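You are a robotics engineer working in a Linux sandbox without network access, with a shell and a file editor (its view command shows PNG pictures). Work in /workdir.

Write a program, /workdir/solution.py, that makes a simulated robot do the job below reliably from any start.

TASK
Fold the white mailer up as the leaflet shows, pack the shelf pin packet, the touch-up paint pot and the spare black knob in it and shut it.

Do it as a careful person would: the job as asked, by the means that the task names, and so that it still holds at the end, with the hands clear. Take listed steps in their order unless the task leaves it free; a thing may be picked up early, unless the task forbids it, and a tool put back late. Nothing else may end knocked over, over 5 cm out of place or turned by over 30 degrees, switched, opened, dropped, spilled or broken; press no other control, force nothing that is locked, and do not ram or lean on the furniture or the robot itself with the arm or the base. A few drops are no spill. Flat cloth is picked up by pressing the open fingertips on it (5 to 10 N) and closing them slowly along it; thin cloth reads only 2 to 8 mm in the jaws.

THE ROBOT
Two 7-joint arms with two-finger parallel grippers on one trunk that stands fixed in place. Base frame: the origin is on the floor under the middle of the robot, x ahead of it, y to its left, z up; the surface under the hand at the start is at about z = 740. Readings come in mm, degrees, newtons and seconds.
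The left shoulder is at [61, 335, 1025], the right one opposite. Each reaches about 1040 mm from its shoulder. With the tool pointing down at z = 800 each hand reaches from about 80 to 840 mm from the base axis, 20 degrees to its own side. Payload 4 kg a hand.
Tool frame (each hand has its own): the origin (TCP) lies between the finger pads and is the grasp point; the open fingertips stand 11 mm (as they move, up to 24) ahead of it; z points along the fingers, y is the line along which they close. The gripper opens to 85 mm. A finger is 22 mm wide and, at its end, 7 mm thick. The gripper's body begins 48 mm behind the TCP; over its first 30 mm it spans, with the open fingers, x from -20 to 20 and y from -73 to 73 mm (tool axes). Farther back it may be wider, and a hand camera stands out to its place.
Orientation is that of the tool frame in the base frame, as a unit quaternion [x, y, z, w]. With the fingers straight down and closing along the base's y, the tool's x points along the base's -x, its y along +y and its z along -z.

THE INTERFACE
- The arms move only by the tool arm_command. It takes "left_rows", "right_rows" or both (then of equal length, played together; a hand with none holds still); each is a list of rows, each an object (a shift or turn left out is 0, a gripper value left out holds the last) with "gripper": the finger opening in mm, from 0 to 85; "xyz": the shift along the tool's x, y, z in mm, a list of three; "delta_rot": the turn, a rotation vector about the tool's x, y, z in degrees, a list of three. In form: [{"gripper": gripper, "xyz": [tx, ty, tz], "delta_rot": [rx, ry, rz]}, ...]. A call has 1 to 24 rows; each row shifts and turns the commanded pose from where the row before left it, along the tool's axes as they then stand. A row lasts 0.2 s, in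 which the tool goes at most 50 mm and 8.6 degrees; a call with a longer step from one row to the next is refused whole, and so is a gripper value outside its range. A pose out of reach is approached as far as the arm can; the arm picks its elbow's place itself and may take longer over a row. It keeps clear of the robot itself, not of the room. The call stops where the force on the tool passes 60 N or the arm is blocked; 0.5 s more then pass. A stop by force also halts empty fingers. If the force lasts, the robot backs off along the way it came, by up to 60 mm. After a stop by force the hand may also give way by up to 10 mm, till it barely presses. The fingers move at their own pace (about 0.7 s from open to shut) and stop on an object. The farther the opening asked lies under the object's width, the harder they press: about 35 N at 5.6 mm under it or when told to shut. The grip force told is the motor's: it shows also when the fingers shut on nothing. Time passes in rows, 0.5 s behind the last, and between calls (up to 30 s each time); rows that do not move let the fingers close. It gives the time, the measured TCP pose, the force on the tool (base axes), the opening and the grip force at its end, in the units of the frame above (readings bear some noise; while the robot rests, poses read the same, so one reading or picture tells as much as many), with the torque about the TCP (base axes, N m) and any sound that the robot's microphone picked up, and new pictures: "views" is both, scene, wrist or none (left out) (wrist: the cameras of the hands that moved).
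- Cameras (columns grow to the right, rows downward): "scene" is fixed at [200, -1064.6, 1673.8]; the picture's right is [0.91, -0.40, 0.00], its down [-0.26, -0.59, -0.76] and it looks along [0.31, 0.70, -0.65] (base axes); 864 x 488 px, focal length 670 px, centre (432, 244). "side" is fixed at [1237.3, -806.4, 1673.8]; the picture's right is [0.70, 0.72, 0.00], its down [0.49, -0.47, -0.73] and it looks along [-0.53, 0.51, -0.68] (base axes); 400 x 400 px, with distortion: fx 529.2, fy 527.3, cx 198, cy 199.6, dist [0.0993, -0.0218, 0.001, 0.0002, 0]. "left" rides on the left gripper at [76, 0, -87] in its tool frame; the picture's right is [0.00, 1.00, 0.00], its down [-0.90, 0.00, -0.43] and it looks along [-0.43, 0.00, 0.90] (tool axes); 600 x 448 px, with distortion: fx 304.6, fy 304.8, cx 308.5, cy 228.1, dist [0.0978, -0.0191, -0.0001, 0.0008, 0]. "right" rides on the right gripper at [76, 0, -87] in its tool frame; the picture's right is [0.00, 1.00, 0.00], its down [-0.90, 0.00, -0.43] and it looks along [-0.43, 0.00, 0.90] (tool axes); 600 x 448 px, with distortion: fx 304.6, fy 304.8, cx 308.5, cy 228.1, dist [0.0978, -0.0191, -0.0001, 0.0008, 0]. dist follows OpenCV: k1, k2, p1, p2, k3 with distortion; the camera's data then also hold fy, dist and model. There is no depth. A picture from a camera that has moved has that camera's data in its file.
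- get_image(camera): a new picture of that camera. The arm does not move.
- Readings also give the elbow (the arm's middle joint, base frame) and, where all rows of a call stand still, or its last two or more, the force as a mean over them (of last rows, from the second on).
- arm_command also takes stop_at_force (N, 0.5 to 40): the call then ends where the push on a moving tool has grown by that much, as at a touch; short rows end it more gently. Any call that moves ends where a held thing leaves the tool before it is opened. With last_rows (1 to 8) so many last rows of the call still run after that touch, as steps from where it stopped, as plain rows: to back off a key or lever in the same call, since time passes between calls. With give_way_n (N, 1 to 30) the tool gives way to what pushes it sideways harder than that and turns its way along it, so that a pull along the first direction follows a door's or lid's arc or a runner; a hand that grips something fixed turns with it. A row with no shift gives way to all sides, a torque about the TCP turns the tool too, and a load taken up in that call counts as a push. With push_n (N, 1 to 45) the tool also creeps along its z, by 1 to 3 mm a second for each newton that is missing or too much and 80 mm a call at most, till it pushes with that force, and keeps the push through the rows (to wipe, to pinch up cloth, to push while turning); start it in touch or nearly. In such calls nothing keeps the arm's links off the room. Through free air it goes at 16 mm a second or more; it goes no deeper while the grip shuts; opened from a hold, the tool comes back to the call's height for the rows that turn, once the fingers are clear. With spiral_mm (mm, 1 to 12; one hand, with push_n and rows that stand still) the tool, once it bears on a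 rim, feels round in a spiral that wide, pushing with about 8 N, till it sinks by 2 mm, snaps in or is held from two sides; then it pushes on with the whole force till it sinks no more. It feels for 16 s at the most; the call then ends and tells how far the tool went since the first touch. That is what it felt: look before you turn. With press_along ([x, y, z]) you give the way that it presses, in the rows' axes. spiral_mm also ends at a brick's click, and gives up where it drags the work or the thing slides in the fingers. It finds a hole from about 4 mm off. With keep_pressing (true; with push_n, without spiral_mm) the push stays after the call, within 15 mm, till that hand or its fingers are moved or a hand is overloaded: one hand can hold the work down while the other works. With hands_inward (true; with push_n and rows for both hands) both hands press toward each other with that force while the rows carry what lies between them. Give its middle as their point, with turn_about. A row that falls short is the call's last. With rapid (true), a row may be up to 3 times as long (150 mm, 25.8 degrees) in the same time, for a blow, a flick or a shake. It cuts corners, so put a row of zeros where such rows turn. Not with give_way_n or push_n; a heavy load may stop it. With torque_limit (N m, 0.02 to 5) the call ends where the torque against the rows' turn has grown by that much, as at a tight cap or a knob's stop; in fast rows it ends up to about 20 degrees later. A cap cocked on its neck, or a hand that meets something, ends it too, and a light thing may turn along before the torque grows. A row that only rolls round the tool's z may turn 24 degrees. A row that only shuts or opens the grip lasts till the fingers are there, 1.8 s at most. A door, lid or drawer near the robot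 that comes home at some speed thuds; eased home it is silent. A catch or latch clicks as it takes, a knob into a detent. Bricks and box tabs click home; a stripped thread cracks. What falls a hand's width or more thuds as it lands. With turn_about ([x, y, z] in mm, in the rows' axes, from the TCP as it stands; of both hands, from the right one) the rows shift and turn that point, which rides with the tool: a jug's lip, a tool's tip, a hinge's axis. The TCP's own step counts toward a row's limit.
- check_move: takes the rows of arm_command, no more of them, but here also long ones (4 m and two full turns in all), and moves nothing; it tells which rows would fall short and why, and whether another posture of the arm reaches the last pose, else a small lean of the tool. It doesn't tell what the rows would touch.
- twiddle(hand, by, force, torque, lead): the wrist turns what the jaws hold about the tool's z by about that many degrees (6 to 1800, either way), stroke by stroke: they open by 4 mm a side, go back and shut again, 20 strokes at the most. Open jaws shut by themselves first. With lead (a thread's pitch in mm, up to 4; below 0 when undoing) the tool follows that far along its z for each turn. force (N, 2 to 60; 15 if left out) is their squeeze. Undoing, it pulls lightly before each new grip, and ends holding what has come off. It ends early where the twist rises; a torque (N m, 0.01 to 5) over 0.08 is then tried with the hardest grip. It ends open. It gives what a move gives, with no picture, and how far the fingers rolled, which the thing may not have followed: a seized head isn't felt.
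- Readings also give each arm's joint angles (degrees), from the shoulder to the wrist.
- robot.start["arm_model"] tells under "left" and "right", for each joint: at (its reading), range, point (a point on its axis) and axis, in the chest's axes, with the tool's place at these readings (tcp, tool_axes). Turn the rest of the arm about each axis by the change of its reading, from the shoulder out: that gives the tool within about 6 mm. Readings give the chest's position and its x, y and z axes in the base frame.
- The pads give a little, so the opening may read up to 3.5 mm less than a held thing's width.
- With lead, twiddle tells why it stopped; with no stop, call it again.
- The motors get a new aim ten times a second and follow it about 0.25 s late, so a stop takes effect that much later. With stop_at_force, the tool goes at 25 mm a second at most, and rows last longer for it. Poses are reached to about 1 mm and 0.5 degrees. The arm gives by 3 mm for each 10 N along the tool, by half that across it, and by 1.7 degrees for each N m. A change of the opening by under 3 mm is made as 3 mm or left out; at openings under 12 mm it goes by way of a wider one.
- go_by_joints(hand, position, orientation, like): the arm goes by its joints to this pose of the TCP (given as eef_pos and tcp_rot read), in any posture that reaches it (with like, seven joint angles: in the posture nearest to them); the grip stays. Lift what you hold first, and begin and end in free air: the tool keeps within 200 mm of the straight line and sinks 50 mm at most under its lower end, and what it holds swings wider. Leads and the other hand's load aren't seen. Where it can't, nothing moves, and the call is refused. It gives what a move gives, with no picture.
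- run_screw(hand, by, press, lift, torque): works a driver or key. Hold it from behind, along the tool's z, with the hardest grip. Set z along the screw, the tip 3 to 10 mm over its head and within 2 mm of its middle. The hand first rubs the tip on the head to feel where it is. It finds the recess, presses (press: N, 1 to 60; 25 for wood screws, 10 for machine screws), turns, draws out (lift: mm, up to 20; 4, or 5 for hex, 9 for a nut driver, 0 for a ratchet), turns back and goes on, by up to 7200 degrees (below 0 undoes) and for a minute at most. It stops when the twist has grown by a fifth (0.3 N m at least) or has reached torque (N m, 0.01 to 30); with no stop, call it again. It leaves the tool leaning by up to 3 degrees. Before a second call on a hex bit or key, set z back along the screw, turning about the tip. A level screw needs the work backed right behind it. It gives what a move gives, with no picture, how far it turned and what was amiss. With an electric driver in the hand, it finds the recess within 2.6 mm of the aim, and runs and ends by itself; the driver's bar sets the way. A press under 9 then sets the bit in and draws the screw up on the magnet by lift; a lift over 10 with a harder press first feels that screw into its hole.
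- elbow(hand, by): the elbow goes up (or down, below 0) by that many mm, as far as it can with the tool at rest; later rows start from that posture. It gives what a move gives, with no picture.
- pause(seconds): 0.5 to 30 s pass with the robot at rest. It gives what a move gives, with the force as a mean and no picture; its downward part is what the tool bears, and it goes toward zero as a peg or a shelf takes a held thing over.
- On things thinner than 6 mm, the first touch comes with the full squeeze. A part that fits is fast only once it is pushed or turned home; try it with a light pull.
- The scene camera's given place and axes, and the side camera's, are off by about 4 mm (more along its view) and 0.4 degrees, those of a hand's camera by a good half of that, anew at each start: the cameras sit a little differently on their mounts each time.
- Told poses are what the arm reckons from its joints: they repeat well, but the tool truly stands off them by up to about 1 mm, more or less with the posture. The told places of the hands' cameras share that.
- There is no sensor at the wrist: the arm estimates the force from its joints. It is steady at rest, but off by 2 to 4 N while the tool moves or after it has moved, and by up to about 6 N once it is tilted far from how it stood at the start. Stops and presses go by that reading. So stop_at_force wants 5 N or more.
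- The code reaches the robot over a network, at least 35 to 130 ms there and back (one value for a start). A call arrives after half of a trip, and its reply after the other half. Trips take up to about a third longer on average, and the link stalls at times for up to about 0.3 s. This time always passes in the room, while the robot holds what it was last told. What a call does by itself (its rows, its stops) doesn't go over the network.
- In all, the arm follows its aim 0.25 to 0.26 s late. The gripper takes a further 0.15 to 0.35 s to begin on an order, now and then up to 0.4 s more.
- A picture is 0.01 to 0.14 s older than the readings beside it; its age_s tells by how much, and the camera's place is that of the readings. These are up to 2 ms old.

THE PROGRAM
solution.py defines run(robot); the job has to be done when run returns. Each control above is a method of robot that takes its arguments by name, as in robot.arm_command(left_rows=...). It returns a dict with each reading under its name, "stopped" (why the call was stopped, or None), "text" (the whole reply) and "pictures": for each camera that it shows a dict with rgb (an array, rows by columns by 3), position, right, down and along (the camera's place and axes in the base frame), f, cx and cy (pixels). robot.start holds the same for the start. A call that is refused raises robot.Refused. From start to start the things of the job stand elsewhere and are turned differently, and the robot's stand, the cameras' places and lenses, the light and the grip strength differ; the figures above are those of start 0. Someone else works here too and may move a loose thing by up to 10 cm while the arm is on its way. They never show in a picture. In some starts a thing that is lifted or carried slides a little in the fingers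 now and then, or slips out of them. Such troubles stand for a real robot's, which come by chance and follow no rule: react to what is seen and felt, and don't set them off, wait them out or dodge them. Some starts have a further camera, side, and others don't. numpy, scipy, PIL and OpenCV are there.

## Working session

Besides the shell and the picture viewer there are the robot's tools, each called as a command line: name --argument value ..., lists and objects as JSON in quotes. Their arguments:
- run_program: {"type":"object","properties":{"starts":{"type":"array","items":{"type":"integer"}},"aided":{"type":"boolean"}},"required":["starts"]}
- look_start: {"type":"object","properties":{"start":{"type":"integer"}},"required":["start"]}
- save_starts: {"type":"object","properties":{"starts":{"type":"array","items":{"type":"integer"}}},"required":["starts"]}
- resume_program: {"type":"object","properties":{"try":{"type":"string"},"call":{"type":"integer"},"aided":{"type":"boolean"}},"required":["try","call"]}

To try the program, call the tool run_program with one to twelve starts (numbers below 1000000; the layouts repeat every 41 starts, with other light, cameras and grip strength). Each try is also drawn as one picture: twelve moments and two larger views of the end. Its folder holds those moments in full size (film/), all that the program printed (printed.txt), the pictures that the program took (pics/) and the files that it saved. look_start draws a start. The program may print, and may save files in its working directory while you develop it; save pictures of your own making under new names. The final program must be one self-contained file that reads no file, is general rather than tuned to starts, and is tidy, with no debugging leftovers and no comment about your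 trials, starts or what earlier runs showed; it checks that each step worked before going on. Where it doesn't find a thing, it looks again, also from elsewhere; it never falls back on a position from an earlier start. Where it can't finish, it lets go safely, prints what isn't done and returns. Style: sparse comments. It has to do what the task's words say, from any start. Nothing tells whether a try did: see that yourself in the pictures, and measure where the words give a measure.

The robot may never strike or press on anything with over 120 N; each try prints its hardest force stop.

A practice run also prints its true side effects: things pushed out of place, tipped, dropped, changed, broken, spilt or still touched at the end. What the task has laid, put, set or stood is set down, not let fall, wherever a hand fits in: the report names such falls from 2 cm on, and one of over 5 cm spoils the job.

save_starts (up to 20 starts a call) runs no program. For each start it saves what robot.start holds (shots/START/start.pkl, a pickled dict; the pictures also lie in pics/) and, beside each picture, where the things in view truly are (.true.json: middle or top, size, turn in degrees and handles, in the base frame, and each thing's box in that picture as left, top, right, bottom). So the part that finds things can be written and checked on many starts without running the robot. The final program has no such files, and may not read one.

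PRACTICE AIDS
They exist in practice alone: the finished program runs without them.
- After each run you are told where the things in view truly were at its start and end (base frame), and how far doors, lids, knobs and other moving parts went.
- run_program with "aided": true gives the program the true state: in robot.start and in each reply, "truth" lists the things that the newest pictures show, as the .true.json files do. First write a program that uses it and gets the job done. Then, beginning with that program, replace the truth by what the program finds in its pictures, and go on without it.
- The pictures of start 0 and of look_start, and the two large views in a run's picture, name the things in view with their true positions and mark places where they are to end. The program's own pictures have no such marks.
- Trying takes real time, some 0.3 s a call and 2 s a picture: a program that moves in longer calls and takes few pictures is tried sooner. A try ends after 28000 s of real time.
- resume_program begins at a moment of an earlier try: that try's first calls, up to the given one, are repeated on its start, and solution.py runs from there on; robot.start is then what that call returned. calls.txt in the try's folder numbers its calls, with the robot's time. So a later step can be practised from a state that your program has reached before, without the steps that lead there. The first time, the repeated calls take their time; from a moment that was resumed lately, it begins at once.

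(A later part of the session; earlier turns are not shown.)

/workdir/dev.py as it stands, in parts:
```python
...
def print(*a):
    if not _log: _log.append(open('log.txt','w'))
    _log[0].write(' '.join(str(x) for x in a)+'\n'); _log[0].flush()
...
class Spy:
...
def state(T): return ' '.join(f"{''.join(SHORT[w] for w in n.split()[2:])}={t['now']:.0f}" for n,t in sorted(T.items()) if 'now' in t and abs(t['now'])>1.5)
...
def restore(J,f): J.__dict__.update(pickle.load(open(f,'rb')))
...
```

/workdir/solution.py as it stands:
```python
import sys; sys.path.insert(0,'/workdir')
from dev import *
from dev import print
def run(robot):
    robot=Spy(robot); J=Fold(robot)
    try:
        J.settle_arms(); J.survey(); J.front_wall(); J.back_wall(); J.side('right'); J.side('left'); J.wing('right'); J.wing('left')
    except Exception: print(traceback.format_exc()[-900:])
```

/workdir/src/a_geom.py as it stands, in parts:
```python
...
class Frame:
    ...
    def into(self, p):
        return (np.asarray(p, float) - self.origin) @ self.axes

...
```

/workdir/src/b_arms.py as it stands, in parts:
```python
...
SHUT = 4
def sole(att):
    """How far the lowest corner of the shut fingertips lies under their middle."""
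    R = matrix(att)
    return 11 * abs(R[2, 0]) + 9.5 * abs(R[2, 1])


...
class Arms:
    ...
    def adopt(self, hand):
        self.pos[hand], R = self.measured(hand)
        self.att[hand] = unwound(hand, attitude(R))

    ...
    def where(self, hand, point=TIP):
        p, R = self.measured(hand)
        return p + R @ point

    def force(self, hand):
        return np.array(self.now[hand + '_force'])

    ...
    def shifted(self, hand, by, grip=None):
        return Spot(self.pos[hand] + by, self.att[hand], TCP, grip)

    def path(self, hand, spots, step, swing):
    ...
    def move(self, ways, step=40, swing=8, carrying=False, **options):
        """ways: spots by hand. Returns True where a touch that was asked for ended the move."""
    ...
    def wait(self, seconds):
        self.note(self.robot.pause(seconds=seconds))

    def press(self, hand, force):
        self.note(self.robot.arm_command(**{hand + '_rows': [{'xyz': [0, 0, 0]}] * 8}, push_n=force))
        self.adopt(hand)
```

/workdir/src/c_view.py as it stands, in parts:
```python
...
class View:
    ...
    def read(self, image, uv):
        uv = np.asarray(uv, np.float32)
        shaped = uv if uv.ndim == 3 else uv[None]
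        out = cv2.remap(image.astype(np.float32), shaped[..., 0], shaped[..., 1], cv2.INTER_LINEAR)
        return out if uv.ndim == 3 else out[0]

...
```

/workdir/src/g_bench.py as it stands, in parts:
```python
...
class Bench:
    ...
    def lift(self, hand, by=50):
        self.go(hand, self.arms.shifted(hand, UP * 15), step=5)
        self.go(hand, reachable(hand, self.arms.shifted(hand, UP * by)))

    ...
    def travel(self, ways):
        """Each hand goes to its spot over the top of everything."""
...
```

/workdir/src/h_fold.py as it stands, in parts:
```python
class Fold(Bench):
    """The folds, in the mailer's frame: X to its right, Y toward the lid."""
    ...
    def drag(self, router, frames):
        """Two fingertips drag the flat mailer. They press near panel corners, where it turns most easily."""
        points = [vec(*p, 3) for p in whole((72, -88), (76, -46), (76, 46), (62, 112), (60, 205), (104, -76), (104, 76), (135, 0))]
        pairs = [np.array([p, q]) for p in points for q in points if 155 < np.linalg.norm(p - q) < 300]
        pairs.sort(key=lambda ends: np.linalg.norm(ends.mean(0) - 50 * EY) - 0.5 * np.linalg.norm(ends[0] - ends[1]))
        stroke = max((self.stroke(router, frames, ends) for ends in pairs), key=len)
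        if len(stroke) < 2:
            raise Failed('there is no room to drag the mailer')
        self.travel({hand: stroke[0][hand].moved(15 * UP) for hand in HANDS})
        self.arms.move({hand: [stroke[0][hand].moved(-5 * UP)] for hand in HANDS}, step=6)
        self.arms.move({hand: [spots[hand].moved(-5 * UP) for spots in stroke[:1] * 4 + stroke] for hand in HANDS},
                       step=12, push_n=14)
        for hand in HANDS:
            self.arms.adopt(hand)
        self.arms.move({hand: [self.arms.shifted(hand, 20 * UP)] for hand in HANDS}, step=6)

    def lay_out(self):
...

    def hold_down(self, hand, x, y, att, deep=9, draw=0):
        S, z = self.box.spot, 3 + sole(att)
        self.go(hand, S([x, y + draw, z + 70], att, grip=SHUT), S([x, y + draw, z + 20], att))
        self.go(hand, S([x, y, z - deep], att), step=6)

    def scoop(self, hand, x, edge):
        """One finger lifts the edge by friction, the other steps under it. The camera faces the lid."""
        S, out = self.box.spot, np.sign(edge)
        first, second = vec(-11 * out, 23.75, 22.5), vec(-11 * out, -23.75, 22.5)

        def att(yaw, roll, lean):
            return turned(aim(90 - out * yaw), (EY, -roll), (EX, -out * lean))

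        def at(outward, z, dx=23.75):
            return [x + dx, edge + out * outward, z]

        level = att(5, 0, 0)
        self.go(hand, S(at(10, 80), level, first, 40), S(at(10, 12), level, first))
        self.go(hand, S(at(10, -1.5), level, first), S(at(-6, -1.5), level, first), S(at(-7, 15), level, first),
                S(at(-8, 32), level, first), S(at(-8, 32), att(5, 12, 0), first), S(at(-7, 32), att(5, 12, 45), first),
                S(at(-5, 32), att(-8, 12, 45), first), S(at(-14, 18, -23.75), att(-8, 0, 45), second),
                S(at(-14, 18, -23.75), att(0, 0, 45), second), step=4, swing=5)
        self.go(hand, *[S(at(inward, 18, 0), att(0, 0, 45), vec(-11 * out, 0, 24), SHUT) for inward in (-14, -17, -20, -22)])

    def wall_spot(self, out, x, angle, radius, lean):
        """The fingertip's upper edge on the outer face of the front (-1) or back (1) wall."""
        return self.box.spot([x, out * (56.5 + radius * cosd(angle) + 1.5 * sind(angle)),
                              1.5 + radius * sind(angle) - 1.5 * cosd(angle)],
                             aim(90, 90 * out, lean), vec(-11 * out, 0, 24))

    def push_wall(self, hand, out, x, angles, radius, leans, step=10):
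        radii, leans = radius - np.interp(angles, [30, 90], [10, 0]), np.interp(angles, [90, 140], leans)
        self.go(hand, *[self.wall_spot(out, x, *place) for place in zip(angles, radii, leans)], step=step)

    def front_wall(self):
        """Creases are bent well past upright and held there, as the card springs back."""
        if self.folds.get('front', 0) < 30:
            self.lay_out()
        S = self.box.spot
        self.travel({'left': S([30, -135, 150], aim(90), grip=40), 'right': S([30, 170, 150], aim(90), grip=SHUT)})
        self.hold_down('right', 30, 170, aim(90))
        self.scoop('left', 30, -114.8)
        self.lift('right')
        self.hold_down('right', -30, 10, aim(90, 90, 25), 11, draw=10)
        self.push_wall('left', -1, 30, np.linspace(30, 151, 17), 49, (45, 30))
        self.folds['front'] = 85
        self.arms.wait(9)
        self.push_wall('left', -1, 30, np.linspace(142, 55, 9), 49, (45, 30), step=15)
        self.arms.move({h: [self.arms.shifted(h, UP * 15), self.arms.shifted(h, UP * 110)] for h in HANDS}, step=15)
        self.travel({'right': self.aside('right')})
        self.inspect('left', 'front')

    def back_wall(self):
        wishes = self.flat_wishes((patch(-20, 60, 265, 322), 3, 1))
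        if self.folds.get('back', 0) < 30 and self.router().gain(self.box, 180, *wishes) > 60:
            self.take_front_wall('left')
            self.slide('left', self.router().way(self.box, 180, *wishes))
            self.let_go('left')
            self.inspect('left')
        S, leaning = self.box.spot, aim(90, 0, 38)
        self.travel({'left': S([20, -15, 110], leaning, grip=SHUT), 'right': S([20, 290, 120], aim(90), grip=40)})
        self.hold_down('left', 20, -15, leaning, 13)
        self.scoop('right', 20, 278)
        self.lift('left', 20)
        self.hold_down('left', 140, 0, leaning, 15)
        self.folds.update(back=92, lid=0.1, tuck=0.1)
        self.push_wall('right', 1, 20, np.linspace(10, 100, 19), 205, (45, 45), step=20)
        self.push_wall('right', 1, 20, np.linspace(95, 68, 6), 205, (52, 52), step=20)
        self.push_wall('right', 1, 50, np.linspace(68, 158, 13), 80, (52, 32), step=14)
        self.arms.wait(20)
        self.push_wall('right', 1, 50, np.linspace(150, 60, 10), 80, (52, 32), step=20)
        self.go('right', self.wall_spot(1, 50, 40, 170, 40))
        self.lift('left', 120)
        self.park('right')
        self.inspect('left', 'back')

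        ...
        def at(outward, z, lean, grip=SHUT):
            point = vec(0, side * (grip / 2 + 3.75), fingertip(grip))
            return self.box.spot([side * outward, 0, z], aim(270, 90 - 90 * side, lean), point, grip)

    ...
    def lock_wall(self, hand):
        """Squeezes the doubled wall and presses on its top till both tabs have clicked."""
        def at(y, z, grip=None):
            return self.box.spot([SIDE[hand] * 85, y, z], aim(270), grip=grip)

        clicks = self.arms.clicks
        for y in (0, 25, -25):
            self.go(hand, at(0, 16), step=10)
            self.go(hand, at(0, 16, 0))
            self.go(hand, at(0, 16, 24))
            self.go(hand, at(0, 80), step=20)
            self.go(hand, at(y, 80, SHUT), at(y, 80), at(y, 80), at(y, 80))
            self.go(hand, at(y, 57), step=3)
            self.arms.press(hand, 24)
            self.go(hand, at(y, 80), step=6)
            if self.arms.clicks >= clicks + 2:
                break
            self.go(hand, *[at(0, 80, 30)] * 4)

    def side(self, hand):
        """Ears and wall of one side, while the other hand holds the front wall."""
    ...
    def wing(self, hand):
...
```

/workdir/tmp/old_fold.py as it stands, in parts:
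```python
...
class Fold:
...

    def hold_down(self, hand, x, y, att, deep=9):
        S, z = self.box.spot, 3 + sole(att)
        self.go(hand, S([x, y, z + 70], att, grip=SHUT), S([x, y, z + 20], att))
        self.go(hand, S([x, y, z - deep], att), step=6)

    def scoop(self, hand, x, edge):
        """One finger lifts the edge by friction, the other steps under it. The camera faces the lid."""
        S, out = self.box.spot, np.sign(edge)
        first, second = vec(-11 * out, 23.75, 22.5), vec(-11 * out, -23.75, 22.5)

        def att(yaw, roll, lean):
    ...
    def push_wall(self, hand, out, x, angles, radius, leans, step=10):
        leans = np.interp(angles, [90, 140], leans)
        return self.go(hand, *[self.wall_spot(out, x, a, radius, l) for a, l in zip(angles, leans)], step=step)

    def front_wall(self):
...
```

```bash
cd /workdir && for n in 006 007 008 009 010 011 012 013; do echo "=== $n"; cat runs/${n}_*/solution.py | head -32 | cut -c1-200; head -c 900 runs/${n}_*/log.txt; done | head -220
```

```text
=== 006
import sys; sys.path.insert(0,'/workdir')
from lib import *
from lib import print
def run(robot):
    b=X(robot); b.truth(); b.setbox()
    H=tool(0,180,45); P=tool(-90)
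    b.move(left=[b.W([-45,20,120],H,0)],right=[b.W([50,-135,120],P,0)],step=30)
    b.move(left=[b.W([-45,20,low(H)+7],H)],right=[b.W([50,-135,10],P)],step=30); b.show()
    b.press('left',20); b.show('press')
    b.move(right=[b.W([50,-135,1.0],P)],step=2); b.show('table')
    for y in (-127,-126,-125,-124):
        b.move(right=[b.W([50,y,1.0],P)],step=2); b.show(y)
    L=56.5
    for a0,a1 in ((0,20),(20,50)):
        b.move(right=[b.W([50,-56.5-11-L*np.cos(a),1+L*np.sin(a)],P) for a in np.radians(np.arange(a0+5,a1+1,5))]); b.show(a1)
        b.truth()
    for y in (-69,-55,-45):
        b.move(right=[b.W([50,y,40],P)],step=8); b.show(y); b.truth()
        b.move(right=[b.W([50,-125,40],P)],step=8); b.truth(tag='free')
    robot.pause(seconds=20); b.truth(tag='later')
 box [496.0, -158.0, 741.0] -85.0 0 bw=-0 fw=0 Liw=0 Low=-0 lid=-0 Rbe=0 Rfe=-0 Riw=0 Rlidwing=0 Row=-0 Rwt=0
 l tip[-44.6  18.9  15.5] F[-1.6  2.  -1.1] j[ -1  65 -45  99 -20   6  90] r tip[  50.1 -136.3    9.4] F[ 0.2 -0.2 -0.3] j[ -5  38 -33 128  47  27 118]
press []
press l tip[-44.2  19.7  10.7] F[-9.1 -2.6 21.1] j[ -2  66 -46  99 -19   5  90] r tip[  49.7 -136.4   10.3] F[ 0.6 -0.6 -0.6] j[ -5  37 -33 128  47  27 118]
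table l tip[-44.1  19.7  10.8] F[-9.2 -2.6 21.1] j[ -2  66 -46  99 -19   5  90] r tip[  49.4 -135.9    1.3] F[ 0.2  0.1 -0.5] j[ -3  38 -32 128  49  26 117]
-127 l tip[-44.1  19.7  10.8] F[-8.8 -2.4 21.2] j[ -2  66 -46  99 -19   5  90] r tip[  49.7 -127.7    1.8] F[ 1.  -0.3  0.4] j[ -4  39 -32 127  48  27 118]
-126 l tip[-44.   19.7  10.8] F[-9.  -2.6 21.2] j[ -2  66 -46  99 -19   5  90] r tip[  48.9 -126.7    0.7] F[ 1.5 -0.6  0.4] j[ -4  39 -32 127  48  27 118]
-12=== 007
import sys; sys.path.insert(0,'/workdir')
from lib import *
from lib import print
def run(robot):
    b=X(robot); b.truth(); b.setbox()
    H=tool(0,180,45); P=tool(-90)
    b.move(left=[b.W([-30,0,120],H,0)],right=[b.W([50,-135,120],P,0)],step=30)
    b.move(left=[b.W([-30,0,low(H)+7],H)],right=[b.W([30,-135,10],P)],step=30); b.show()
    b.press('left',35); b.show('press')
    b.move(right=[b.W([30,-135,0.5],P)],step=2); b.show('table')
    b.move(right=[b.W([30,-127,0.5],P)],step=2); b.show('table')
    al=(b.R['right'].T@b.B@[0,1.,0]).tolist()
    b.last=robot.arm_command(right_rows=[{}]*4,push_n=10,press_along=al); b.sync('right'); b.show('push')
    for k in range(4):
        b.last=robot.arm_command(right_rows=[{'xyz':[0,0,-0.5-k*0.5]}]*5,push_n=10,press_along=al); b.sync('right'); b.show('up')
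        b.truth(('scene',))
        if b.tip('right')[1]>-110: break
    b.pic('left')
 box [496.0, -158.0, 741.0] -85.0 0 bw=-0 fw=0 Liw=0 Low=-0 lid=-0 Rbe=0 Rfe=-0 Riw=0 Rlidwing=0 Row=-0 Rwt=0
 l tip[-29.6  -0.2  14.6] F[-1.2  1.3 -0.7] j[  1  65 -45 101 -19   3  87] r tip[  29.8 -136.6   10. ] F[ 1.  -0.9  0.4] j[ -1  38 -34 127  46  28 116]
press []
press l tip[-29.4  -0.5  10.6] F[-13.2  -4.6  35. ] j[  0  66 -46 101 -18   2  88] r tip[  29.3 -136.    10.4] F[ 0.9 -0.6 -0.2] j[ -1  38 -34 127  46  28 116]
table l tip[-29.3  -0.5  10.6] F[-12.9  -4.2  35. ] j[  0  66 -46 101 -18   2  88] r tip[  29.1 -135.9    1.2] F[0.  0.  0.1] j[  0  39 -32 127  48  26 114]
table l tip[-29.2  -0.5  10.6] F[-12.9  -4.2  34.9] j[  0  66 -46 101 -18   2  88] r tip[  29.4 -127.9    0.9] F[ 1.5 -0.5  0.4] j[ -1  40 -32 126  48  28 115]
push l tip[-28.7   1.3  10.8] F[-11.   -2.5  32.9] j[  0  66 -46 101 -18   2  88] r tip[  30.9 -123.5    0.6] F[ 3.4 -8.3  1.3] j[ -2  40 -33 124  47  2=== 008
import sys; sys.path.insert(0,'/workdir')
from lib import *
from lib import print
def run(robot):
    b=X(robot); b.truth(); b.setbox()
    H=tool(0,180,40); P=tool(-90)
    b.move(left=[b.W([-30,10,120],H,0)],right=[b.W([50,-135,120],P,0)],step=30)
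    b.move(left=[b.W([-30,10,low(H)+7],H)],right=[b.W([10,-135,10],P)],step=30); b.show()
    b.press('left',35); b.show('press')
    b.move(right=[b.W([25,-131,0.0],P)],step=2); b.show('table')
    L=55
    way=[b.W([25,y,0.0],P) for y in(-128,-126,-124,-122.5,-122.5)]
    way+=[b.W([25,-56.5-11-L*np.cos(a),L*np.sin(a)],P) for a in np.radians([1,3,6,9,12,15,18,21,24,27,30,34,38,42,46])]
    b.move(right=way); b.show('up'); b.truth(('scene','left'))
    for y in (-90,-69,-55,-45):
        b.move(right=[b.W([25,y,40],P)],step=8); b.show(y); b.truth()
        if y>-80: b.move(right=[b.W([25,-125,40],P)],step=8); b.truth(tag='free')
    robot.pause(seconds=20); b.truth(tag='later')
 box [496.0, -158.0, 741.0] -85.0 0 bw=-0 fw=0 Liw=0 Low=-0 lid=-0 Rbe=0 Rfe=-0 Riw=0 Rlidwing=0 Row=-0 Rwt=0
 l tip[-30.   10.1  14.2] F[-1.2  1.7 -0.8] j[  7  60 -38  97 -16   9  78] r tip[   9.9 -135.9    9.8] F[ 0.6 -0.7  0.2] j[  2  38 -34 126  46  29 114]
press []
press l tip[-29.8  10.1   9.7] F[-13.7  -4.8  33.9] j[  6  61 -39  97 -15   8  79] r tip[   9.7 -136.1   10.8] F[ 0.6 -0.3 -0.3] j[  2  38 -34 126  46  29 114]
table l tip[-29.7  10.2   9.7] F[-14.   -5.   35.8] j[  6  61 -39  97 -15   8  79] r tip[  24.3 -132.4    0.9] F[ 1.2  0.1 -0.3] j[  0  40 -32 126  48  27 114]
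up l tip[-29.3  10.5   9.7] F[-13.4  -4.8  35.4] j[  6  62 -39  97 -15   8  79] r tip[  24.2 -106.3   40.5] F[ 0.5  0.7 -0.7] j[ -6  37 -40 120  40  37 123]
 box [496.0, -159.0, 741.0] -85.0 0 bw=0 fw=1 Lbe=0 Lfe=0 Liw=-0 Llidwing=0 Low=0 Lwt=-0 lid=-0 Rfe=-0 Row=0
-90 l tip[-29.2  10.5   9.7] F[-13.2  -4.7 === 009
import sys; sys.path.insert(0,'/workdir')
from lib import *
from lib import print
def run(robot):
    b=X(robot); b.truth(); b.setbox()
    H=tool(0,180,40); P=tool(-90)
    b.move(left=[b.W([-30,10,120],H,0)],right=[b.W([50,-135,120],P,0)],step=30)
    b.move(left=[b.W([-30,10,low(H)+7],H)],right=[b.W([25,-135,5],P)],step=30); b.show()
    def s(t): print(t,b.last['time'],b.tip('right'),b.F('right'))
    for d in (1,1,1,1,1,1,1,1,1,0,0,1,-1,-1,-1,-1,-1,-1):
        b.last=robot.arm_command(right_rows=[{'xyz':[0,0,d]},{},{}]); s(d)
    b.sync('right')
    b.press('left',35); b.show('press')
    b.move(right=[b.W([25,-130,0.0],P)],step=2); b.show('table')
    t=b.tip('right'); L=58
    way=[b.W([t[0],t[1],-0.7],P)]*6
    way+=[b.W([t[0],t[1]+L-L*np.cos(a),L*np.sin(a)],P) for a in np.radians([1,3,6,9,12,15,18,21,24,27,30,33,36])]
    b.raw('right',way,push_n=12,press_along=b.along('right',[0,1,-0.15])); b.show('up'); b.truth(('scene','left'))
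    b.raw('right',[b.W(b.tip('right')+[0,-i*5,0],P) for i in range(10)]);b.truth(tag='free')
 box [496.0, -158.0, 741.0] -85.0 0 bw=-0 fw=0 Liw=0 Low=-0 lid=-0 Rbe=0 Rfe=-0 Riw=0 Rlidwing=0 Row=-0 Rwt=0
 l tip[-29.8  10.   13.8] F[-1.5  2.1 -1.2] j[  7  60 -38  97 -16   9  78] r tip[  24.6 -136.2    5. ] F[ 0.3 -0.  -0.4] j[  0  39 -33 127  47  27 114]
1 6.2 [  24.6 -135.     4. ] [ 0.5 -0.7 -0.1]
1 7.5 [  24.5 -135.2    3.1] [ 0.9 -0.2 -0.2]
1 8.7 [  24.6 -135.3    2.1] [0.5 0.3 0.3]
1 9.9 [  24.2 -135.2    1. ] [0.8 0.2 0.3]
1 11.1 [  24.5 -135.1    0. ] [1.4 0.2 0.2]
1 12.4 [ 2.450e+01 -1.348e+02 -1.000e-01] [1.5 0.3 2.7]
1 13.6 [ 2.460e+01 -1.347e+02 -1.000e-01] [1.2 1.  5.5]
1 14.8 [  24.6 -134.7   -0.2] [1.4 0.7 8.4]
1 16.0 [  24.6 -134.7   -0.2] [ 1.7  0.2 11. ]
0 17.2 [  24.6 -134.7   -0.2] [ 1.5  0.3 11.2]
0 18.4 [  24.6 -134.7   -0.2] [ 1.6  0.1 11. ]
1 19.6 [  24.6 -134.7   -0.2] [ 1.9 -0.2 13.9]
-1 20.8 [  24.6 -134.7   -0.2] [ 1.6  0.2 11.1]
-1 22.0 [  24.6 -134.7  === 010
import sys; sys.path.insert(0,'/workdir')
from lib import *
from lib import print
def run(robot):
    b=X(robot); b.truth(); b.setbox()
    H=tool(0,180,35); P=tool(-90)
    b.move(left=[b.W([-35,0,120],H,0)],right=[b.W([50,-135,120],P,0)],step=30)
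    b.move(left=[b.W([-35,0,low(H)+7],H)],right=[b.W([10,-135,5],P)],step=30); b.show()
    def s(t): print(t,b.last['time'],b.tip('right'),b.F('right'),b.last['right_ft_torque'],b.tip('left'),b.F('left'))
    b.move(left=[b.W([-35,0,low(H)-8],H)],step=3); s('press')
    b.move(right=[b.W([20,-131,-0.5],P)],step=2); s('table')
    for y in (-127,-125,-123,-121,-119):
        b.move(right=[b.W([20,y,-0.5],P)],step=2); s(y)
    L=58
    for a in np.radians([1,2,4,7,10,13,16,19,22,25,28,31,35,40]):
        b.move(right=[b.W([20,-119+L-L*np.cos(a),L*np.sin(a)-0.5],P)]); s(round(np.degrees(a)))
        b.truth(('left',))
        if b.F('right')[1]>-1.5: break
    b.raw('right',[b.W(b.tip('right')+[0,-i*5,0],P) for i in range(10)]);b.truth(tag='free')
 box [496.0, -158.0, 741.0] -85.0 0 bw=-0 fw=0 Liw=0 Low=-0 lid=-0 Rbe=0 Rfe=-0 Riw=0 Rlidwing=0 Row=-0 Rwt=0
 l tip[-34.9  -0.6  13.4] F[-1.2  1.7 -1. ] j[ 12  56 -33  96 -13  12  70] r tip[   9.7 -136.     4.8] F[ 0.4 -0.6 -0.7] j[  2  39 -33 126  46  28 113]
  note 6.8 {'left': [-0.6, -0.3, 10.6]} []
press 6.8 [   9.6 -136.2    5.3] [ 0.4 -0.3 -0.9] [-0.13, -0.23, -0.16] [-34.7  -0.7   9. ] [-6.9 -1.7 16.2]
table 8.8 [  19.4 -131.2    0. ] [-0.2  0.5  1. ] [-0.17, 0.07, -0.12] [-34.6  -0.6   9. ] [-7.  -1.5 16.5]
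-127 10.0 [  19.6 -128.2    0. ] [ 0.8 -0.2  2.2] [0.01, 0.09, -0.09] [-34.5  -0.6   9.1] [-6.8 -1.5 16.1]
-125 11.0 [  19.  -125.9    0. ] [ 1.9 -0.5  2. ] [-0.08, -0.01, -0.13] [-34.5  -0.6   9.1] [-6.6 -1.3 16.1]
-123 12.0 [  19.7 -125.4    0. ] [ 1.8 -3.6  2.7] [-0.06, 0.03, -0.12] [-33.8   0.3   9.3] [-7.  -1.6 17. ]
  note 12.8 {'right': [-3.1, 0.1, 0.6]} []
-121 12.8 [=== 011
import sys; sys.path.insert(0,'/workdir')
from lib import *
from lib import print
def run(robot):
    b=X(robot); b.truth(); b.setbox()
    H=tool(0,180,35); P=tool(-90)
    b.move(left=[b.W([-35,0,120],H,0)],right=[b.W([50,-135,120],P,0)],step=30)
    b.move(left=[b.W([-35,0,low(H)+7],H)],right=[b.W([10,-135,5],P)],step=30); b.show()
    def s(t): print(t,b.last['time'],b.tip('right'),b.F('right'),b.tip('left'),b.F('left'))
    b.press('left',35); s('press')
    b.move(right=[b.W([10,-131,-0.5],P)],step=2); s('table')
    al=b.along('right',[0,1,0])
    b.last=robot.arm_command(right_rows=[{}]*8,push_n=16,press_along=al,keep_pressing=True); b.sync('right'); s('push')
    for k in range(12):
        b.last=robot.arm_command(right_rows=[{'xyz':[-0.05*k,0,-1.5]}]*2,push_n=16,press_along=al,keep_pressing=True); b.sync('right'); s('up')
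        b.truth(('left',))
        if b.F('right')[1]>-1.5: break
    b.raw('right',[b.W(b.tip('right')+[0,-i*5,0],P) for i in range(10)]);b.truth(tag='free')
 box [496.0, -158.0, 741.0] -85.0 0 bw=-0 fw=0 Liw=0 Low=-0 lid=-0 Rbe=0 Rfe=-0 Riw=0 Rlidwing=0 Row=-0 Rwt=0
 l tip[-34.9  -0.6  13.4] F[-1.2  1.7 -1. ] j[ 12  56 -33  96 -13  12  70] r tip[   9.7 -136.     4.8] F[ 0.4 -0.6 -0.7] j[  2  39 -33 126  46  28 113]
press []
press 6.8 [   9.5 -136.2    5.5] [ 0.5 -0.3 -0.9] [-34.   -0.2   8.8] [-12.   -5.8  35.3]
table 8.2 [   9.7 -131.7    0. ] [0.4 0.1 0.5] [-33.8  -0.    8.9] [-12.1  -5.8  35.8]
push 10.3 [  11.3 -119.8    0.5] [  3.1 -12.9   6.9] [-32.4   4.3   9. ] [-10.   -2.5  35.1]
up 11.3 [  12.3 -117.     0.6] [  4.5 -10.   -0.1] [-32.2   5.7   9. ] [-8.5 -0.9 34.5]
 box [504.0, -160.0, 741.0] -84.0 0 bw=0 fw=0 Lbe=0 Lfe=0 Liw=-0 Llidwing=0 Low=1 Lwt=-0 lid=-0 Rfe=0 Row=0
up 12.4 [  13.4 -114.     3.5] [  5.5 -11.7  -0.4] [-32.1   7.8   9. ] [-7.2  1.  32.9]
 box [507.0, -160.0, 741.0] -83.0 0 bw=0 fw=3 Lbe=0 Lfe=0 Liw=-0 Llidwing=0=== 012
import sys; sys.path.insert(0,'/workdir')
from lib import *
from lib import print
def run(robot):
    b=X(robot); b.truth(); b.setbox()
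    H=tool(0,180,35)
    def s(t): print(t,b.last['time'],b.tip('right'),b.F('right'),b.tip('left'),b.F('left'))
    for name,P,g,off,d,depth in (('pad',tool(0,-90,4),85,42.5,11,7),('pad',tool(0,-90,4),85,42.5,11,11),('back',tool(0),0,-7.5,24,7),('side',tool(-90),0,-11,24,7)):
        print('==',name,depth)
        def C(y,z): 
            n=P[:,1]*np.sign(P[1,1]) if name!='side' else np.array([0,1.,0])
            return b.W(np.array([15,y,z])+n*off,P,g,d)
        hx=np.array([-45,10,low(H)])
        b.move(left=[b.W(hx+[0,0,60],H,0)],right=[C(-122,60),C(-122,60),C(-122,60),C(-122,60)],step=30)
        b.move(left=[b.W(hx+[0,0,7],H)],right=[C(-122,5)],step=30)
        b.move(left=[b.W(hx+[0,0,-13],H)],right=[C(-120,0)],step=3); s('press')
        b.move(left=[b.W(hx+[0,-depth*.7,-13],H)],right=[C(-115+depth,0)],step=2); s('push')
        L=58
        for aa in ([2,5,8],[12,16,20],[24,28,32],[36,40,44]):
            b.move(right=[C(-115+depth+L-L*np.cos(a),L*np.sin(a)) for a in np.radians(aa)]); s(aa[-1])
            T=b.truth(('left',))
            if T['white mailer front wall']['now']<3: break
        b.move(left=[b.W(hx+[0,0,-13],H)],right=[C(-135,50)],step=10); T=b.truth(('left',),tag='free')
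        if T['white mailer front wall']['now']>5: break
        b.move(left=[b.W(hx+[0,0,10],H)],step=5); b.truth(('left',)); b.setbox()
 box [496.0, -158.0, 741.0] -85.0 0 bw=-0 fw=0 Liw=0 Low=-0 lid=-0 Rbe=0 Rfe=-0 Riw=0 Rlidwing=0 Row=-0 Rwt=0
== pad 7
  note 7.2 {'left': [0.1, -0.9, 15.6], 'right': [-1.7, -1.6, 1.1]} []
press 7.2 [ 16.5 -78.6  -8.9] [ 1.6  0.5 -0.4] [-43.9  10.1   9.1] [-7.8 -3.7 24.2]
  note 9.7 {'left': [4.7, -0.7, 15.4], 'right': [-7.7, -4.0, -0.0]} []
push 9.7 [ 18.4 -72.7 -10. ] [ 0.8 -0.5  1.4] [-43.8  10.    8.8] [-13.5  -4.3  48.7]
  note 11.2 {'right': [-7.6, -4.8, -7.8]} ['right hand out of reach, approached as far as the arm can: row 1 (row 1: joint 7 at its end (1 is at the shoul']
8 11.2 [ 19.3 -72.1  -9.7] [ 1.  -0.6  2.8] [-43.7  10.    8.8] [-13.4  -3.9  48.8]
 box [496.0, -159.0, 741.0] -85.0 0 bw=0 fw=0 Lbe=0 Lfe=0 Liw=-0 Llidwing=0 Low=0 Lwt=-0 Rfe=-0 Row=0 Rwt=-0
  note 12.4 {'left': [1.9, -1.4, 16.2], 'right': [18.4, -1.8, -45.5]} ['stops so far: 1, the hardest at 72 N', 'stopped === 013
import sys; sys.path.insert(0,'/workdir')
from lib import *
from lib import print
def run(robot):
    b=X(robot); b.truth(); b.setbox()
    H=tool(0,180,35); P0=tool(-90)
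    sg=np.sign(P0[0,1])
    Bf=[-11,-46.3*sg,11]; Af=[-11,46.3*sg,11]
    def s(t): print(t,'B',b.at('right',Bf),'A',b.at('right',Af),b.F('right'),b.tip('left'),b.F('left'))
    def P(roll,yaw,lean=0): return rot([1,0,0],lean)@rot([0,0,1],-yaw)@rot([0,1,0],roll)@P0
    hx=np.array([-35,10,low(H)+3]); xb=-22
    b.move(left=[b.W(hx+[0,0,100],H,0)],right=[b.WP([xb,-122,100],P(-.5,3),Bf,85)],step=30)
    b.move(left=[b.W(hx+[0,0,7],H)],right=[b.WP([xb,-122,5],P(-.5,3),Bf)],step=30)
```

```bash
cd /workdir && cat > solution.py <<'EOF'
import sys; sys.path.insert(0,'/workdir')
from dev import *
from dev import print
def run(robot):
    robot=Spy(robot); J=Fold(robot); restore(J,'/workdir/runs/047_start0/state_033.pkl'); A=J.arms
    def s(tag):
        robot.get_image(camera='scene'); T=robot.T; B=J.box
        print(tag,'L',B.into(A.where('left',vec(11,0,24))),A.force('left')@B.axes,'R',B.into(A.where('right')),A.force('right')@B.axes,'base',B.into(T['white mailer']['centre']),'wall',B.into(T['white mailer front wall']['centre']),state(T))
    try:
        S=J.box.spot
        J.travel({'left': S([30, -135, 150], aim(90), grip=40), 'right': S([30, 170, 150], aim(90), grip=SHUT)})
        J.hold_down('right', 30, 170, aim(90)); s('held')
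        J.scoop('left', 30, -114.8); s('scooped')
        J.go('left',S([30,-92,35],aim(90,270,55),vec(11,0,24)),step=4,swing=3); s('raised')
        J.go('right', A.shifted('right', UP * 15), step=5); s('up15')
        J.go('right', A.shifted('right', UP * 50)); s('up')
        att=aim(90,90,25)
        J.go('right',S([-30,10,70],att))
        for z in (30,20,12,6,0,-8):
            J.go('right',S([-30,10,z+sole(att)],att),step=6); s(z)
    except Exception: print(traceback.format_exc()[-900:])
EOF
```

```text
(no output)
```

resume_program --try "047_start0" --call 33 --aided true

```text
start 0: the program ran to its end; ended at 130 s after 31 calls; force stops 0; side effects: spares box is still touched; picture: runs/048_start0/film.png
truly, at the start (base frame, mm): white mailer middle [521.0, -255.0, 741.0], turned -112.0 degrees; shelf pin packet middle [543.0, 25.0, 750.0], turned 117.0 degrees; white mailer inside top [525.0, -257.0, 743.0], turned -112.0 degrees; touch-up paint pot middle [624.0, 34.0, 755.0], turned -65.0 degrees; spare black knob middle [468.0, -2.0, 752.0], turned -15.0 degrees; white mailer right front ear middle [401.0, -325.0, 741.0], turned to -0.0 degrees (shut 90.0, open 0.0); white mailer right outer wall middle [476.0, -364.0, 741.0], turned to -0.0 degrees (shut 90.0, open 0.0); white mailer right wall top middle [464.0, -395.0, 741.0], turned to 0.0 degrees (shut 90.0, open 0.0); white mailer right inner wall middle [451.0, -425.0, 741.0], turned to 0.0 degrees (shut 90.0, open 0.0); white mailer front wall middle [442.0, -223.0, 741.0], turned to 0.0 degrees (shut 90.0, open 0.0); white mailer right back ear middle [557.0, -389.0, 741.0], turned to 0.0 degrees (shut 90.0, open 0.0); white mailer left front ear middle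 [484.0, -121.0, 741.0], turned to -0.0 degrees (shut 90.0, open 0.0); white mailer back wall middle [601.0, -288.0, 741.0], turned to -0.0 degrees (shut 90.0, open 0.0); white mailer left inner wall middle [590.0, -86.0, 741.0], turned to 0.0 degrees (shut 90.0, open 0.0); white mailer left wall top middle [578.0, -116.0, 741.0], turned to 0.0 degrees (shut 90.0, open 0.0); white mailer right lid wing middle [642.0, -412.0, 741.0], turned to 0.0 degrees (shut 90.0, open 0.0)
truly, at the end (base frame, mm): white mailer middle [557.0, -209.0, 741.0], turned 180.0 degrees; shelf pin packet middle [543.0, 25.0, 750.0], turned 117.0 degrees; white mailer inside top [557.0, -213.0, 743.0], turned 180.0 degrees; touch-up paint pot middle [624.0, 34.0, 755.0], turned -65.0 degrees; spare black knob middle [468.0, -2.0, 752.0], turned -15.0 degrees; white mailer front wall middle [557.0, -124.0, 742.0], turned to 0.9 degrees (shut 90.0, open 0.0); white mailer left outer wall middle [675.0, -210.0, 742.0], turned to 0.1 degrees (shut 90.0, open 0.0); white mailer back wall middle [556.0, -296.0, 741.0], turned to 0.0 degrees (shut 90.0, open 0.0); white mailer right front ear middle [447.0, -124.0, 742.0], turned to 0.2 degrees (shut 90.0, open 0.0); white mailer left front ear middle [667.0, -125.0, 742.0], turned to 0.2 degrees (shut 90.0, open 0.0); white mailer left back ear middle [666.0, -295.0, 742.0], turned to 1.0 degrees (shut 90.0, open 0.0); white mailer left wall top middle [707.0, -210.0, 742.0], turned to 0.7 degrees (shut 90.0, open 0.0); white mailer right outer wall middle [439.0, -209.0, 742.0], turned to 0.0 degrees (shut 90.0, open 0.0); white mailer left inner wall middle [740.0, -210.0, 742.0], turned to 0.0 degrees (shut 90.0, open 0.0); white mailer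 right back ear middle [446.0, -294.0, 742.0], turned to 0.5 degrees (shut 90.0, open 0.0); white mailer lid middle [556.0, -380.0, 742.0], turned to 0.2 degrees (shut 90.0, open 0.0)
truly, parts that move: white mailer right front ear turns from 90 (shut) to 0 (open) degrees: -0 at the start, -0 to 0.2 on the way, 0.2 at the end; white mailer right outer wall turns from 90 (shut) to 0 (open) degrees: -0 at the start, -0.1 to 0.1 on the way, 0 at the end; white mailer right wall top turns from 90 (shut) to 0 (open) degrees: 0 at the start, 0 to 0 on the way, -0 at the end; white mailer right inner wall turns from 90 (shut) to 0 (open) degrees: 0 at the start, 0 to 0 on the way, 0 at the end; white mailer front wall turns from 90 (shut) to 0 (open) degrees: 0 at the start, 0 to 2.1 on the way, 0.9 at the end; white mailer right back ear turns from 90 (shut) to 0 (open) degrees: 0 at the start, 0 to 0.5 on the way, 0.5 at the end; white mailer left front ear turns from 90 (shut) to 0 (open) degrees: -0 at the start, -0 to 0.3 on the way, 0.2 at the end; white mailer back wall turns from 90 (shut) to 0 (open) degrees: -0 at the start, -0.1 to 5.5 on the way, 0 at the end
```

```bash
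cd /workdir && ./L
```

```text
held L [  30.1 -123.5  150.8] [ 0.1  0.2 -1.1] R [ 28.3 169.5   2.4] [ 3.8  1.2 18.2] base [-0.3 -0.1  2. ] wall [ -0.1 -85.1   2. ] 
scooped L [ 28.6 -91.1  19.9] [ 1.2  0.2 -0.3] R [ 26.9 171.2   2.4] [ 2.   3.  17.5] base [ 0.7  2.9 18. ] wall [  1.8 -81.   34. ] bw=5 fw=2 lid=6
raised L [ 28.6 -91.   36.4] [ 3.3  1.9 -1.2] R [ 26.9 171.1   2.4] [ 2.2  2.8 17.5] base [ 0.7  3.9 22. ] wall [  1.8 -79.   42. ] bw=6 fw=2 lid=8
up15 L [ 30.4 -91.5  34.9] [ 2.7  3.3 -0.3] R [ 29.4 170.    9.4] [0.6 1.  2.3] base [-0.6 22.9  2. ] wall [ -0.4 -62.1   2. ] 
up L [ 30.1 -91.8  35.1] [ 2.8  3.2 -0.2] R [ 30. 170.  60.] [0.6 0.  0.6] base [-0.6 22.9  2. ] wall [ -0.4 -62.1   2. ] 
30 L [ 30.1 -91.8  35.2] [ 3.   3.2 -0.4] R [-29.6   9.8  34.6] [ 0.7 -0.3  0.7] base [-0.6 22.9  2. ] wall [ -0.4 -62.1   2. ] 
20 L [ 30.1 -91.8  35.1] [ 2.9  3.3 -0.4] R [-29.6   9.7  24.7] [-0.3  0.4  0.8] base [-0.6 22.9  2. ] wall [ -0.4 -62.1   2. ] 
12 L [ 30.1 -91.8  35.1] [ 2.9  3.2 -0.4] R [-30.1  10.3  16.9] [ 0.2 -0.6  1.6] base [-0.6 22.9  2. ] wall [ -0.4 -62.1   2. ] 
6 L [ 30.1 -91.8  35.1] [ 2.9  3.2 -0.3] R [-30.8  10.4  11.3] [0.3 1.3 2.5] base [-0.6 22.9  2. ] wall [ -0.4 -62.1   2. ] 
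0 L [ 30.2 -91.8  35.2] [ 3.   3.1 -0.3] R [-31.2  10.2   7.7] [-0.6 -0.6  4.8] base [-0.6 22.9  1. ] wall [ -0.4 -62.1   2. ] 
-8 L [ 30.4 -91.8  35.4] [ 2.9  3.3 -0.3] R [-30.9   9.9   7. ] [ 2.8  1.2 20.8] base [-1.6 22.9  1. ] wall [ -0.4 -62.1   2. ] 
```

```bash
cd /workdir && python - <<'EOF'
s=open('solution.py').read()
i=s.index("        J.go('right', A.shifted('right', UP * 15)"); j=s.index("    except")
s=s[:i]+"""        for k in range(12):
            J.go('right', A.shifted('right', UP * (3 if k<2 else 1.5))); s(k)
        A.wait(5); s('wait')
"""+s[j:]
s=s.replace("print(tag,'L',B.into(A.where('left',vec(11,0,24))),A.force('left')@B.axes,'R'","print(tag,'R'").replace("'base',B.into(T['white mailer']['centre']),","")
open('solution.py','w').write(s)
EOF
```

```text
(no output)
```

resume_program --try "047_start0" --call 33 --aided true

```text
start 0: the program ran to its end; ended at 133 s after 38 calls; force stops 0; side effects: spares box front is still touched; picture: runs/049_start0/film.png
truly, at the start (base frame, mm): white mailer middle [521.0, -255.0, 741.0], turned -112.0 degrees; shelf pin packet middle [543.0, 25.0, 750.0], turned 117.0 degrees; white mailer inside top [525.0, -257.0, 743.0], turned -112.0 degrees; touch-up paint pot middle [624.0, 34.0, 755.0], turned -65.0 degrees; spare black knob middle [468.0, -2.0, 752.0], turned -15.0 degrees; white mailer right front ear middle [401.0, -325.0, 741.0], turned to -0.0 degrees (shut 90.0, open 0.0); white mailer right outer wall middle [476.0, -364.0, 741.0], turned to -0.0 degrees (shut 90.0, open 0.0); white mailer right wall top middle [464.0, -395.0, 741.0], turned to 0.0 degrees (shut 90.0, open 0.0); white mailer right inner wall middle [451.0, -425.0, 741.0],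 turned to 0.0 degrees (shut 90.0, open 0.0); white mailer front wall middle [442.0, -223.0, 741.0], turned to 0.0 degrees (shut 90.0, open 0.0); white mailer right back ear middle [557.0, -389.0, 741.0], turned to 0.0 degrees (shut 90.0, open 0.0); white mailer left front ear middle [484.0, -121.0, 741.0], turned to -0.0 degrees (shut 90.0, open 0.0); white mailer back wall middle [601.0, -288.0, 741.0], turned to -0.0 degrees (shut 90.0, open 0.0); white mailer left inner wall middle [590.0, -86.0, 741.0], turned to 0.0 degrees (shut 90.0, open 0.0); white mailer left wall top middle [578.0, -116.0, 741.0], turned to 0.0 degrees (shut 90.0, open 0.0); white mailer right lid wing middle [642.0, -412.0, 741.0], turned to 0.0 degrees (shut 90.0, open 0.0)
truly, at the end (base frame, mm): white mailer middle [553.0, -193.0, 765.0], turned 179.0 degrees; shelf pin packet middle [543.0, 25.0, 750.0], turned 117.0 degrees; white mailer inside top [553.0, -198.0, 766.0], turned 179.0 degrees; touch-up paint pot middle [624.0, 34.0, 755.0], turned -65.0 degrees; spare black knob middle [468.0, -2.0, 752.0], turned -15.0 degrees; white mailer lid middle [551.0, -363.0, 746.0], turned to 3.4 degrees (shut 90.0, open 0.0); white mailer front wall middle [554.0, -109.0, 780.0], turned to 2.0 degrees (shut 90.0, open 0.0); white mailer right lid wing middle [453.0, -362.0, 746.0], turned to 0.3 degrees (shut 90.0, open 0.0); white mailer back wall middle [552.0, -279.0, 752.0], turned to 3.3 degrees (shut 90.0, open 0.0); white mailer right front ear middle [445.0, -109.0, 780.0], turned to 0.2 degrees (shut 90.0, open 0.0); white mailer tuck flap middle [551.0, -443.0, 742.0], turned to 1.4 degrees (shut 90.0, open 0.0); white mailer right back ear middle [443.0, -276.0, 752.0],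 turned to 0.4 degrees (shut 90.0, open 0.0); white mailer left lid wing middle [650.0, -364.0, 746.0], turned to 0.5 degrees (shut 90.0, open 0.0); white mailer left front ear middle [664.0, -111.0, 780.0], turned to 0.2 degrees (shut 90.0, open 0.0); white mailer right outer wall middle [435.0, -192.0, 765.0], turned to -0.2 degrees (shut 90.0, open 0.0); white mailer left back ear middle [662.0, -278.0, 753.0], turned to 1.0 degrees (shut 90.0, open 0.0)
truly, parts that move: white mailer right front ear turns from 90 (shut) to 0 (open) degrees: -0 at the start, -0 to 0.2 on the way, 0.2 at the end; white mailer right outer wall turns from 90 (shut) to 0 (open) degrees: -0 at the start, -0.2 to 0.1 on the way, -0.2 at the end; white mailer right wall top turns from 90 (shut) to 0 (open) degrees: 0 at the start, 0 to 0 on the way, -0 at the end; white mailer right inner wall turns from 90 (shut) to 0 (open) degrees: 0 at the start, 0 to 0 on the way, 0 at the end; white mailer front wall turns from 90 (shut) to 0 (open) degrees: 0 at the start, 0 to 2.2 on the way, 2 at the end; white mailer right back ear turns from 90 (shut) to 0 (open) degrees: 0 at the start, 0 to 0.4 on the way, 0.4 at the end; white mailer left front ear turns from 90 (shut) to 0 (open) degrees: -0 at the start, -0 to 0.3 on the way, 0.2 at the end; white mailer back wall turns from 90 (shut) to 0 (open) degrees: -0 at the start, -0 to 5.6 on the way, 3.3 at the end
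```

```bash
cd /workdir && ./L
```

```text
held R [ 28.4 169.4   2.3] [ 4.3  0.6 18.4] wall [ -0.1 -85.1   2. ] 
scooped R [ 26.9 171.2   2.4] [ 2.8  2.8 16.5] wall [  1.8 -81.   33. ] bw=4 fw=2 lid=6
raised R [ 26.9 171.2   2.4] [ 3.   2.7 16.2] wall [  1.8 -79.   43. ] bw=6 fw=2 lid=8
0 R [ 26.8 171.2   2.6] [ 0.8  2.5 10.5] wall [  1.8 -79.   43. ] bw=6 fw=2 lid=8
1 R [ 27.  170.9   2.7] [-0.7  2.3  4.6] wall [  1.8 -79.   43. ] bw=6 fw=2 lid=8
2 R [ 28.3 169.1   3.2] [-0.2 -0.3  3.2] wall [  1.8 -79.   43. ] bw=6 fw=2 lid=8
3 R [ 28.7 169.5   3.7] [0.3 0.9 2.3] wall [  0.8 -79.1  42. ] bw=5 fw=2 lid=7
4 R [ 28.5 169.4   4.9] [0.1 0.6 1.3] wall [  0.8 -78.1  42. ] bw=5 fw=2 lid=6
5 R [ 28.6 169.6   5.8] [ 0.3 -0.1  1.3] wall [  0.8 -78.1  43. ] bw=5 fw=2 lid=5
6 R [ 29.9 170.4   7.8] [-0.4 -0.1  1.2] wall [  2.8 -77.   40. ] bw=4 fw=2 lid=4
7 R [ 30.  170.1   9.1] [ 1.1 -0.9  2. ] wall [  2.8 -77.   40. ] bw=3 fw=2 lid=3
8 R [ 29.8 170.1  10. ] [-0.3  0.8  0.7] wall [  2.8 -77.   40. ] bw=3 fw=2 lid=3
9 R [ 29.7 170.2  12.1] [ 0.4 -0.1  1.8] wall [  2.8 -77.   40. ] bw=3 fw=2 lid=3
10 R [ 29.9 170.1  13.4] [-0.2 -0.   0. ] wall [  2.8 -77.   40. ] bw=3 fw=2 lid=3
11 R [ 29.8 170.3  14.5] [-0.2  0.9  0.6] wall [  2.8 -77.   40. ] bw=3 fw=2 lid=3
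wait R [ 29.9 170.4  14.5] [-0.4  0.8  0.8] wall [  2.8 -77.   40. ] bw=3 fw=2 lid=3
```

```bash
cd /workdir && python - <<'EOF'
s=open('src/h_fold.py').read()
s=s.replace('''    def hold_down(self, hand, x, y, att, deep=9, draw=0):
        S, z = self.box.spot, 3 + sole(att)
        self.go(hand, S([x, y + draw, z + 70], att, grip=SHUT), S([x, y + draw, z + 20], att))
        self.go(hand, S([x, y, z - deep], att), step=6)
''','''    def hold_down(self, hand, x, y, att, deep=9):
        S, z = self.box.spot, 3 + sole(att)
        self.go(hand, S([x, y, z + 70], att, grip=SHUT), S([x, y, z + 32], att))
        self.go(hand, S([x, y, z - deep], att), step=3)

    def ease_off(self, hand, deep):
        """Bent card that is let go of quickly jumps off the finger under its edge."""
        self.go(hand, self.arms.shifted(hand, UP * (deep - 4)), step=3)
        self.go(hand, self.arms.shifted(hand, UP * 18), step=0.75)
''')
s=s.replace('''        self.go(hand, *[S(at(inward, 18, 0), att(0, 0, 45), vec(-11 * out, 0, 24), SHUT) for inward in (-14, -17, -20, -22)])
''','''        self.go(hand, *[S(at(inward, z, 0), att(0, 0, lean), vec(-11 * out, 0, 24), SHUT)
                        for inward, z, lean in ((-14, 18, 45), (-23, 35, 55))], step=4, swing=2)
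''')
s=s.replace('''        radii, leans = radius - np.interp(angles, [30, 90], [10, 0]), np.interp(angles, [90, 140], leans)
        self.go(hand, *[self.wall_spot(out, x, *place) for place in zip(angles, radii, leans)], step=step)
''','''        leans = np.interp(angles, [90, 140], leans)
        self.go(hand, *[self.wall_spot(out, x, a, radius, lean) for a, lean in zip(angles, leans)], step=step)
''')
s=s.replace('''        self.lift('right')
        self.hold_down('right', -30, 10, aim(90, 90, 25), 11, draw=10)
        self.push_wall('left', -1, 30, np.linspace(30, 151, 17), 49, (45, 30))
''','''        self.ease_off('right', 9)
        self.go('right', self.arms.shifted('right', UP * 55))
        self.hold_down('right', -30, 10, aim(90, 90, 25), 11)
        self.push_wall('left', -1, 30, np.linspace(48, 151, 15), 48, (48, 30))
''')
s=s.replace('''        self.lift('left', 20)
        self.hold_down('left', 140, 0, leaning, 15)
''','''        self.ease_off('left', 13)
        self.go('left', self.arms.shifted('left', UP * 30))
        self.hold_down('left', 140, 0, leaning, 15)
''')
s=s.replace("np.linspace(10, 100, 19), 205, (45, 45), step=20)","np.linspace(15, 100, 18), 202, (48, 48), step=20)").replace("np.linspace(95, 68, 6), 205,","np.linspace(95, 68, 6), 202,")
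s=s.replace('''        for hand in HANDS:
            self.arms.adopt(hand)
        self.arms.move({hand: [self.arms.shifted(hand, 20 * UP)] for hand in HANDS}, step=6)
''','''        self.arms.back_off(*HANDS)
''')
s=s.replace('''            self.arms.press(hand, 24)
            self.go(hand, at(y, 80), step=6)
''','''            self.arms.press(hand, 24)
''')
open('src/h_fold.py','w').write(s)
s=open('src/b_arms.py').read()
s=s.replace('''push_n=force))
        self.adopt(hand)''','''push_n=force))
        self.back_off(hand)

    def back_off(self, *hands):
        """After a press by force the aim lies at an unknown depth, so the hands rise and are read anew."""
        self.move({hand: [self.shifted(hand, 36 * UP)] for hand in hands}, step=6)
        for hand in hands:
            self.adopt(hand)''')
open('src/b_arms.py','w').write(s)
EOF
cat > solution.py <<'EOF'
import sys; sys.path.insert(0,'/workdir')
from dev import *
from dev import print
def run(robot):
    robot=Spy(robot); J=Fold(robot); restore(J,'/workdir/runs/047_start0/state_033.pkl'); robot.n=33
    try:
        J.front_wall(); J.back_wall(); J.side('right'); J.side('left'); J.wing('right'); J.wing('left')
    except Exception: print(traceback.format_exc()[-900:])
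EOF
```

```text
(no output)
```

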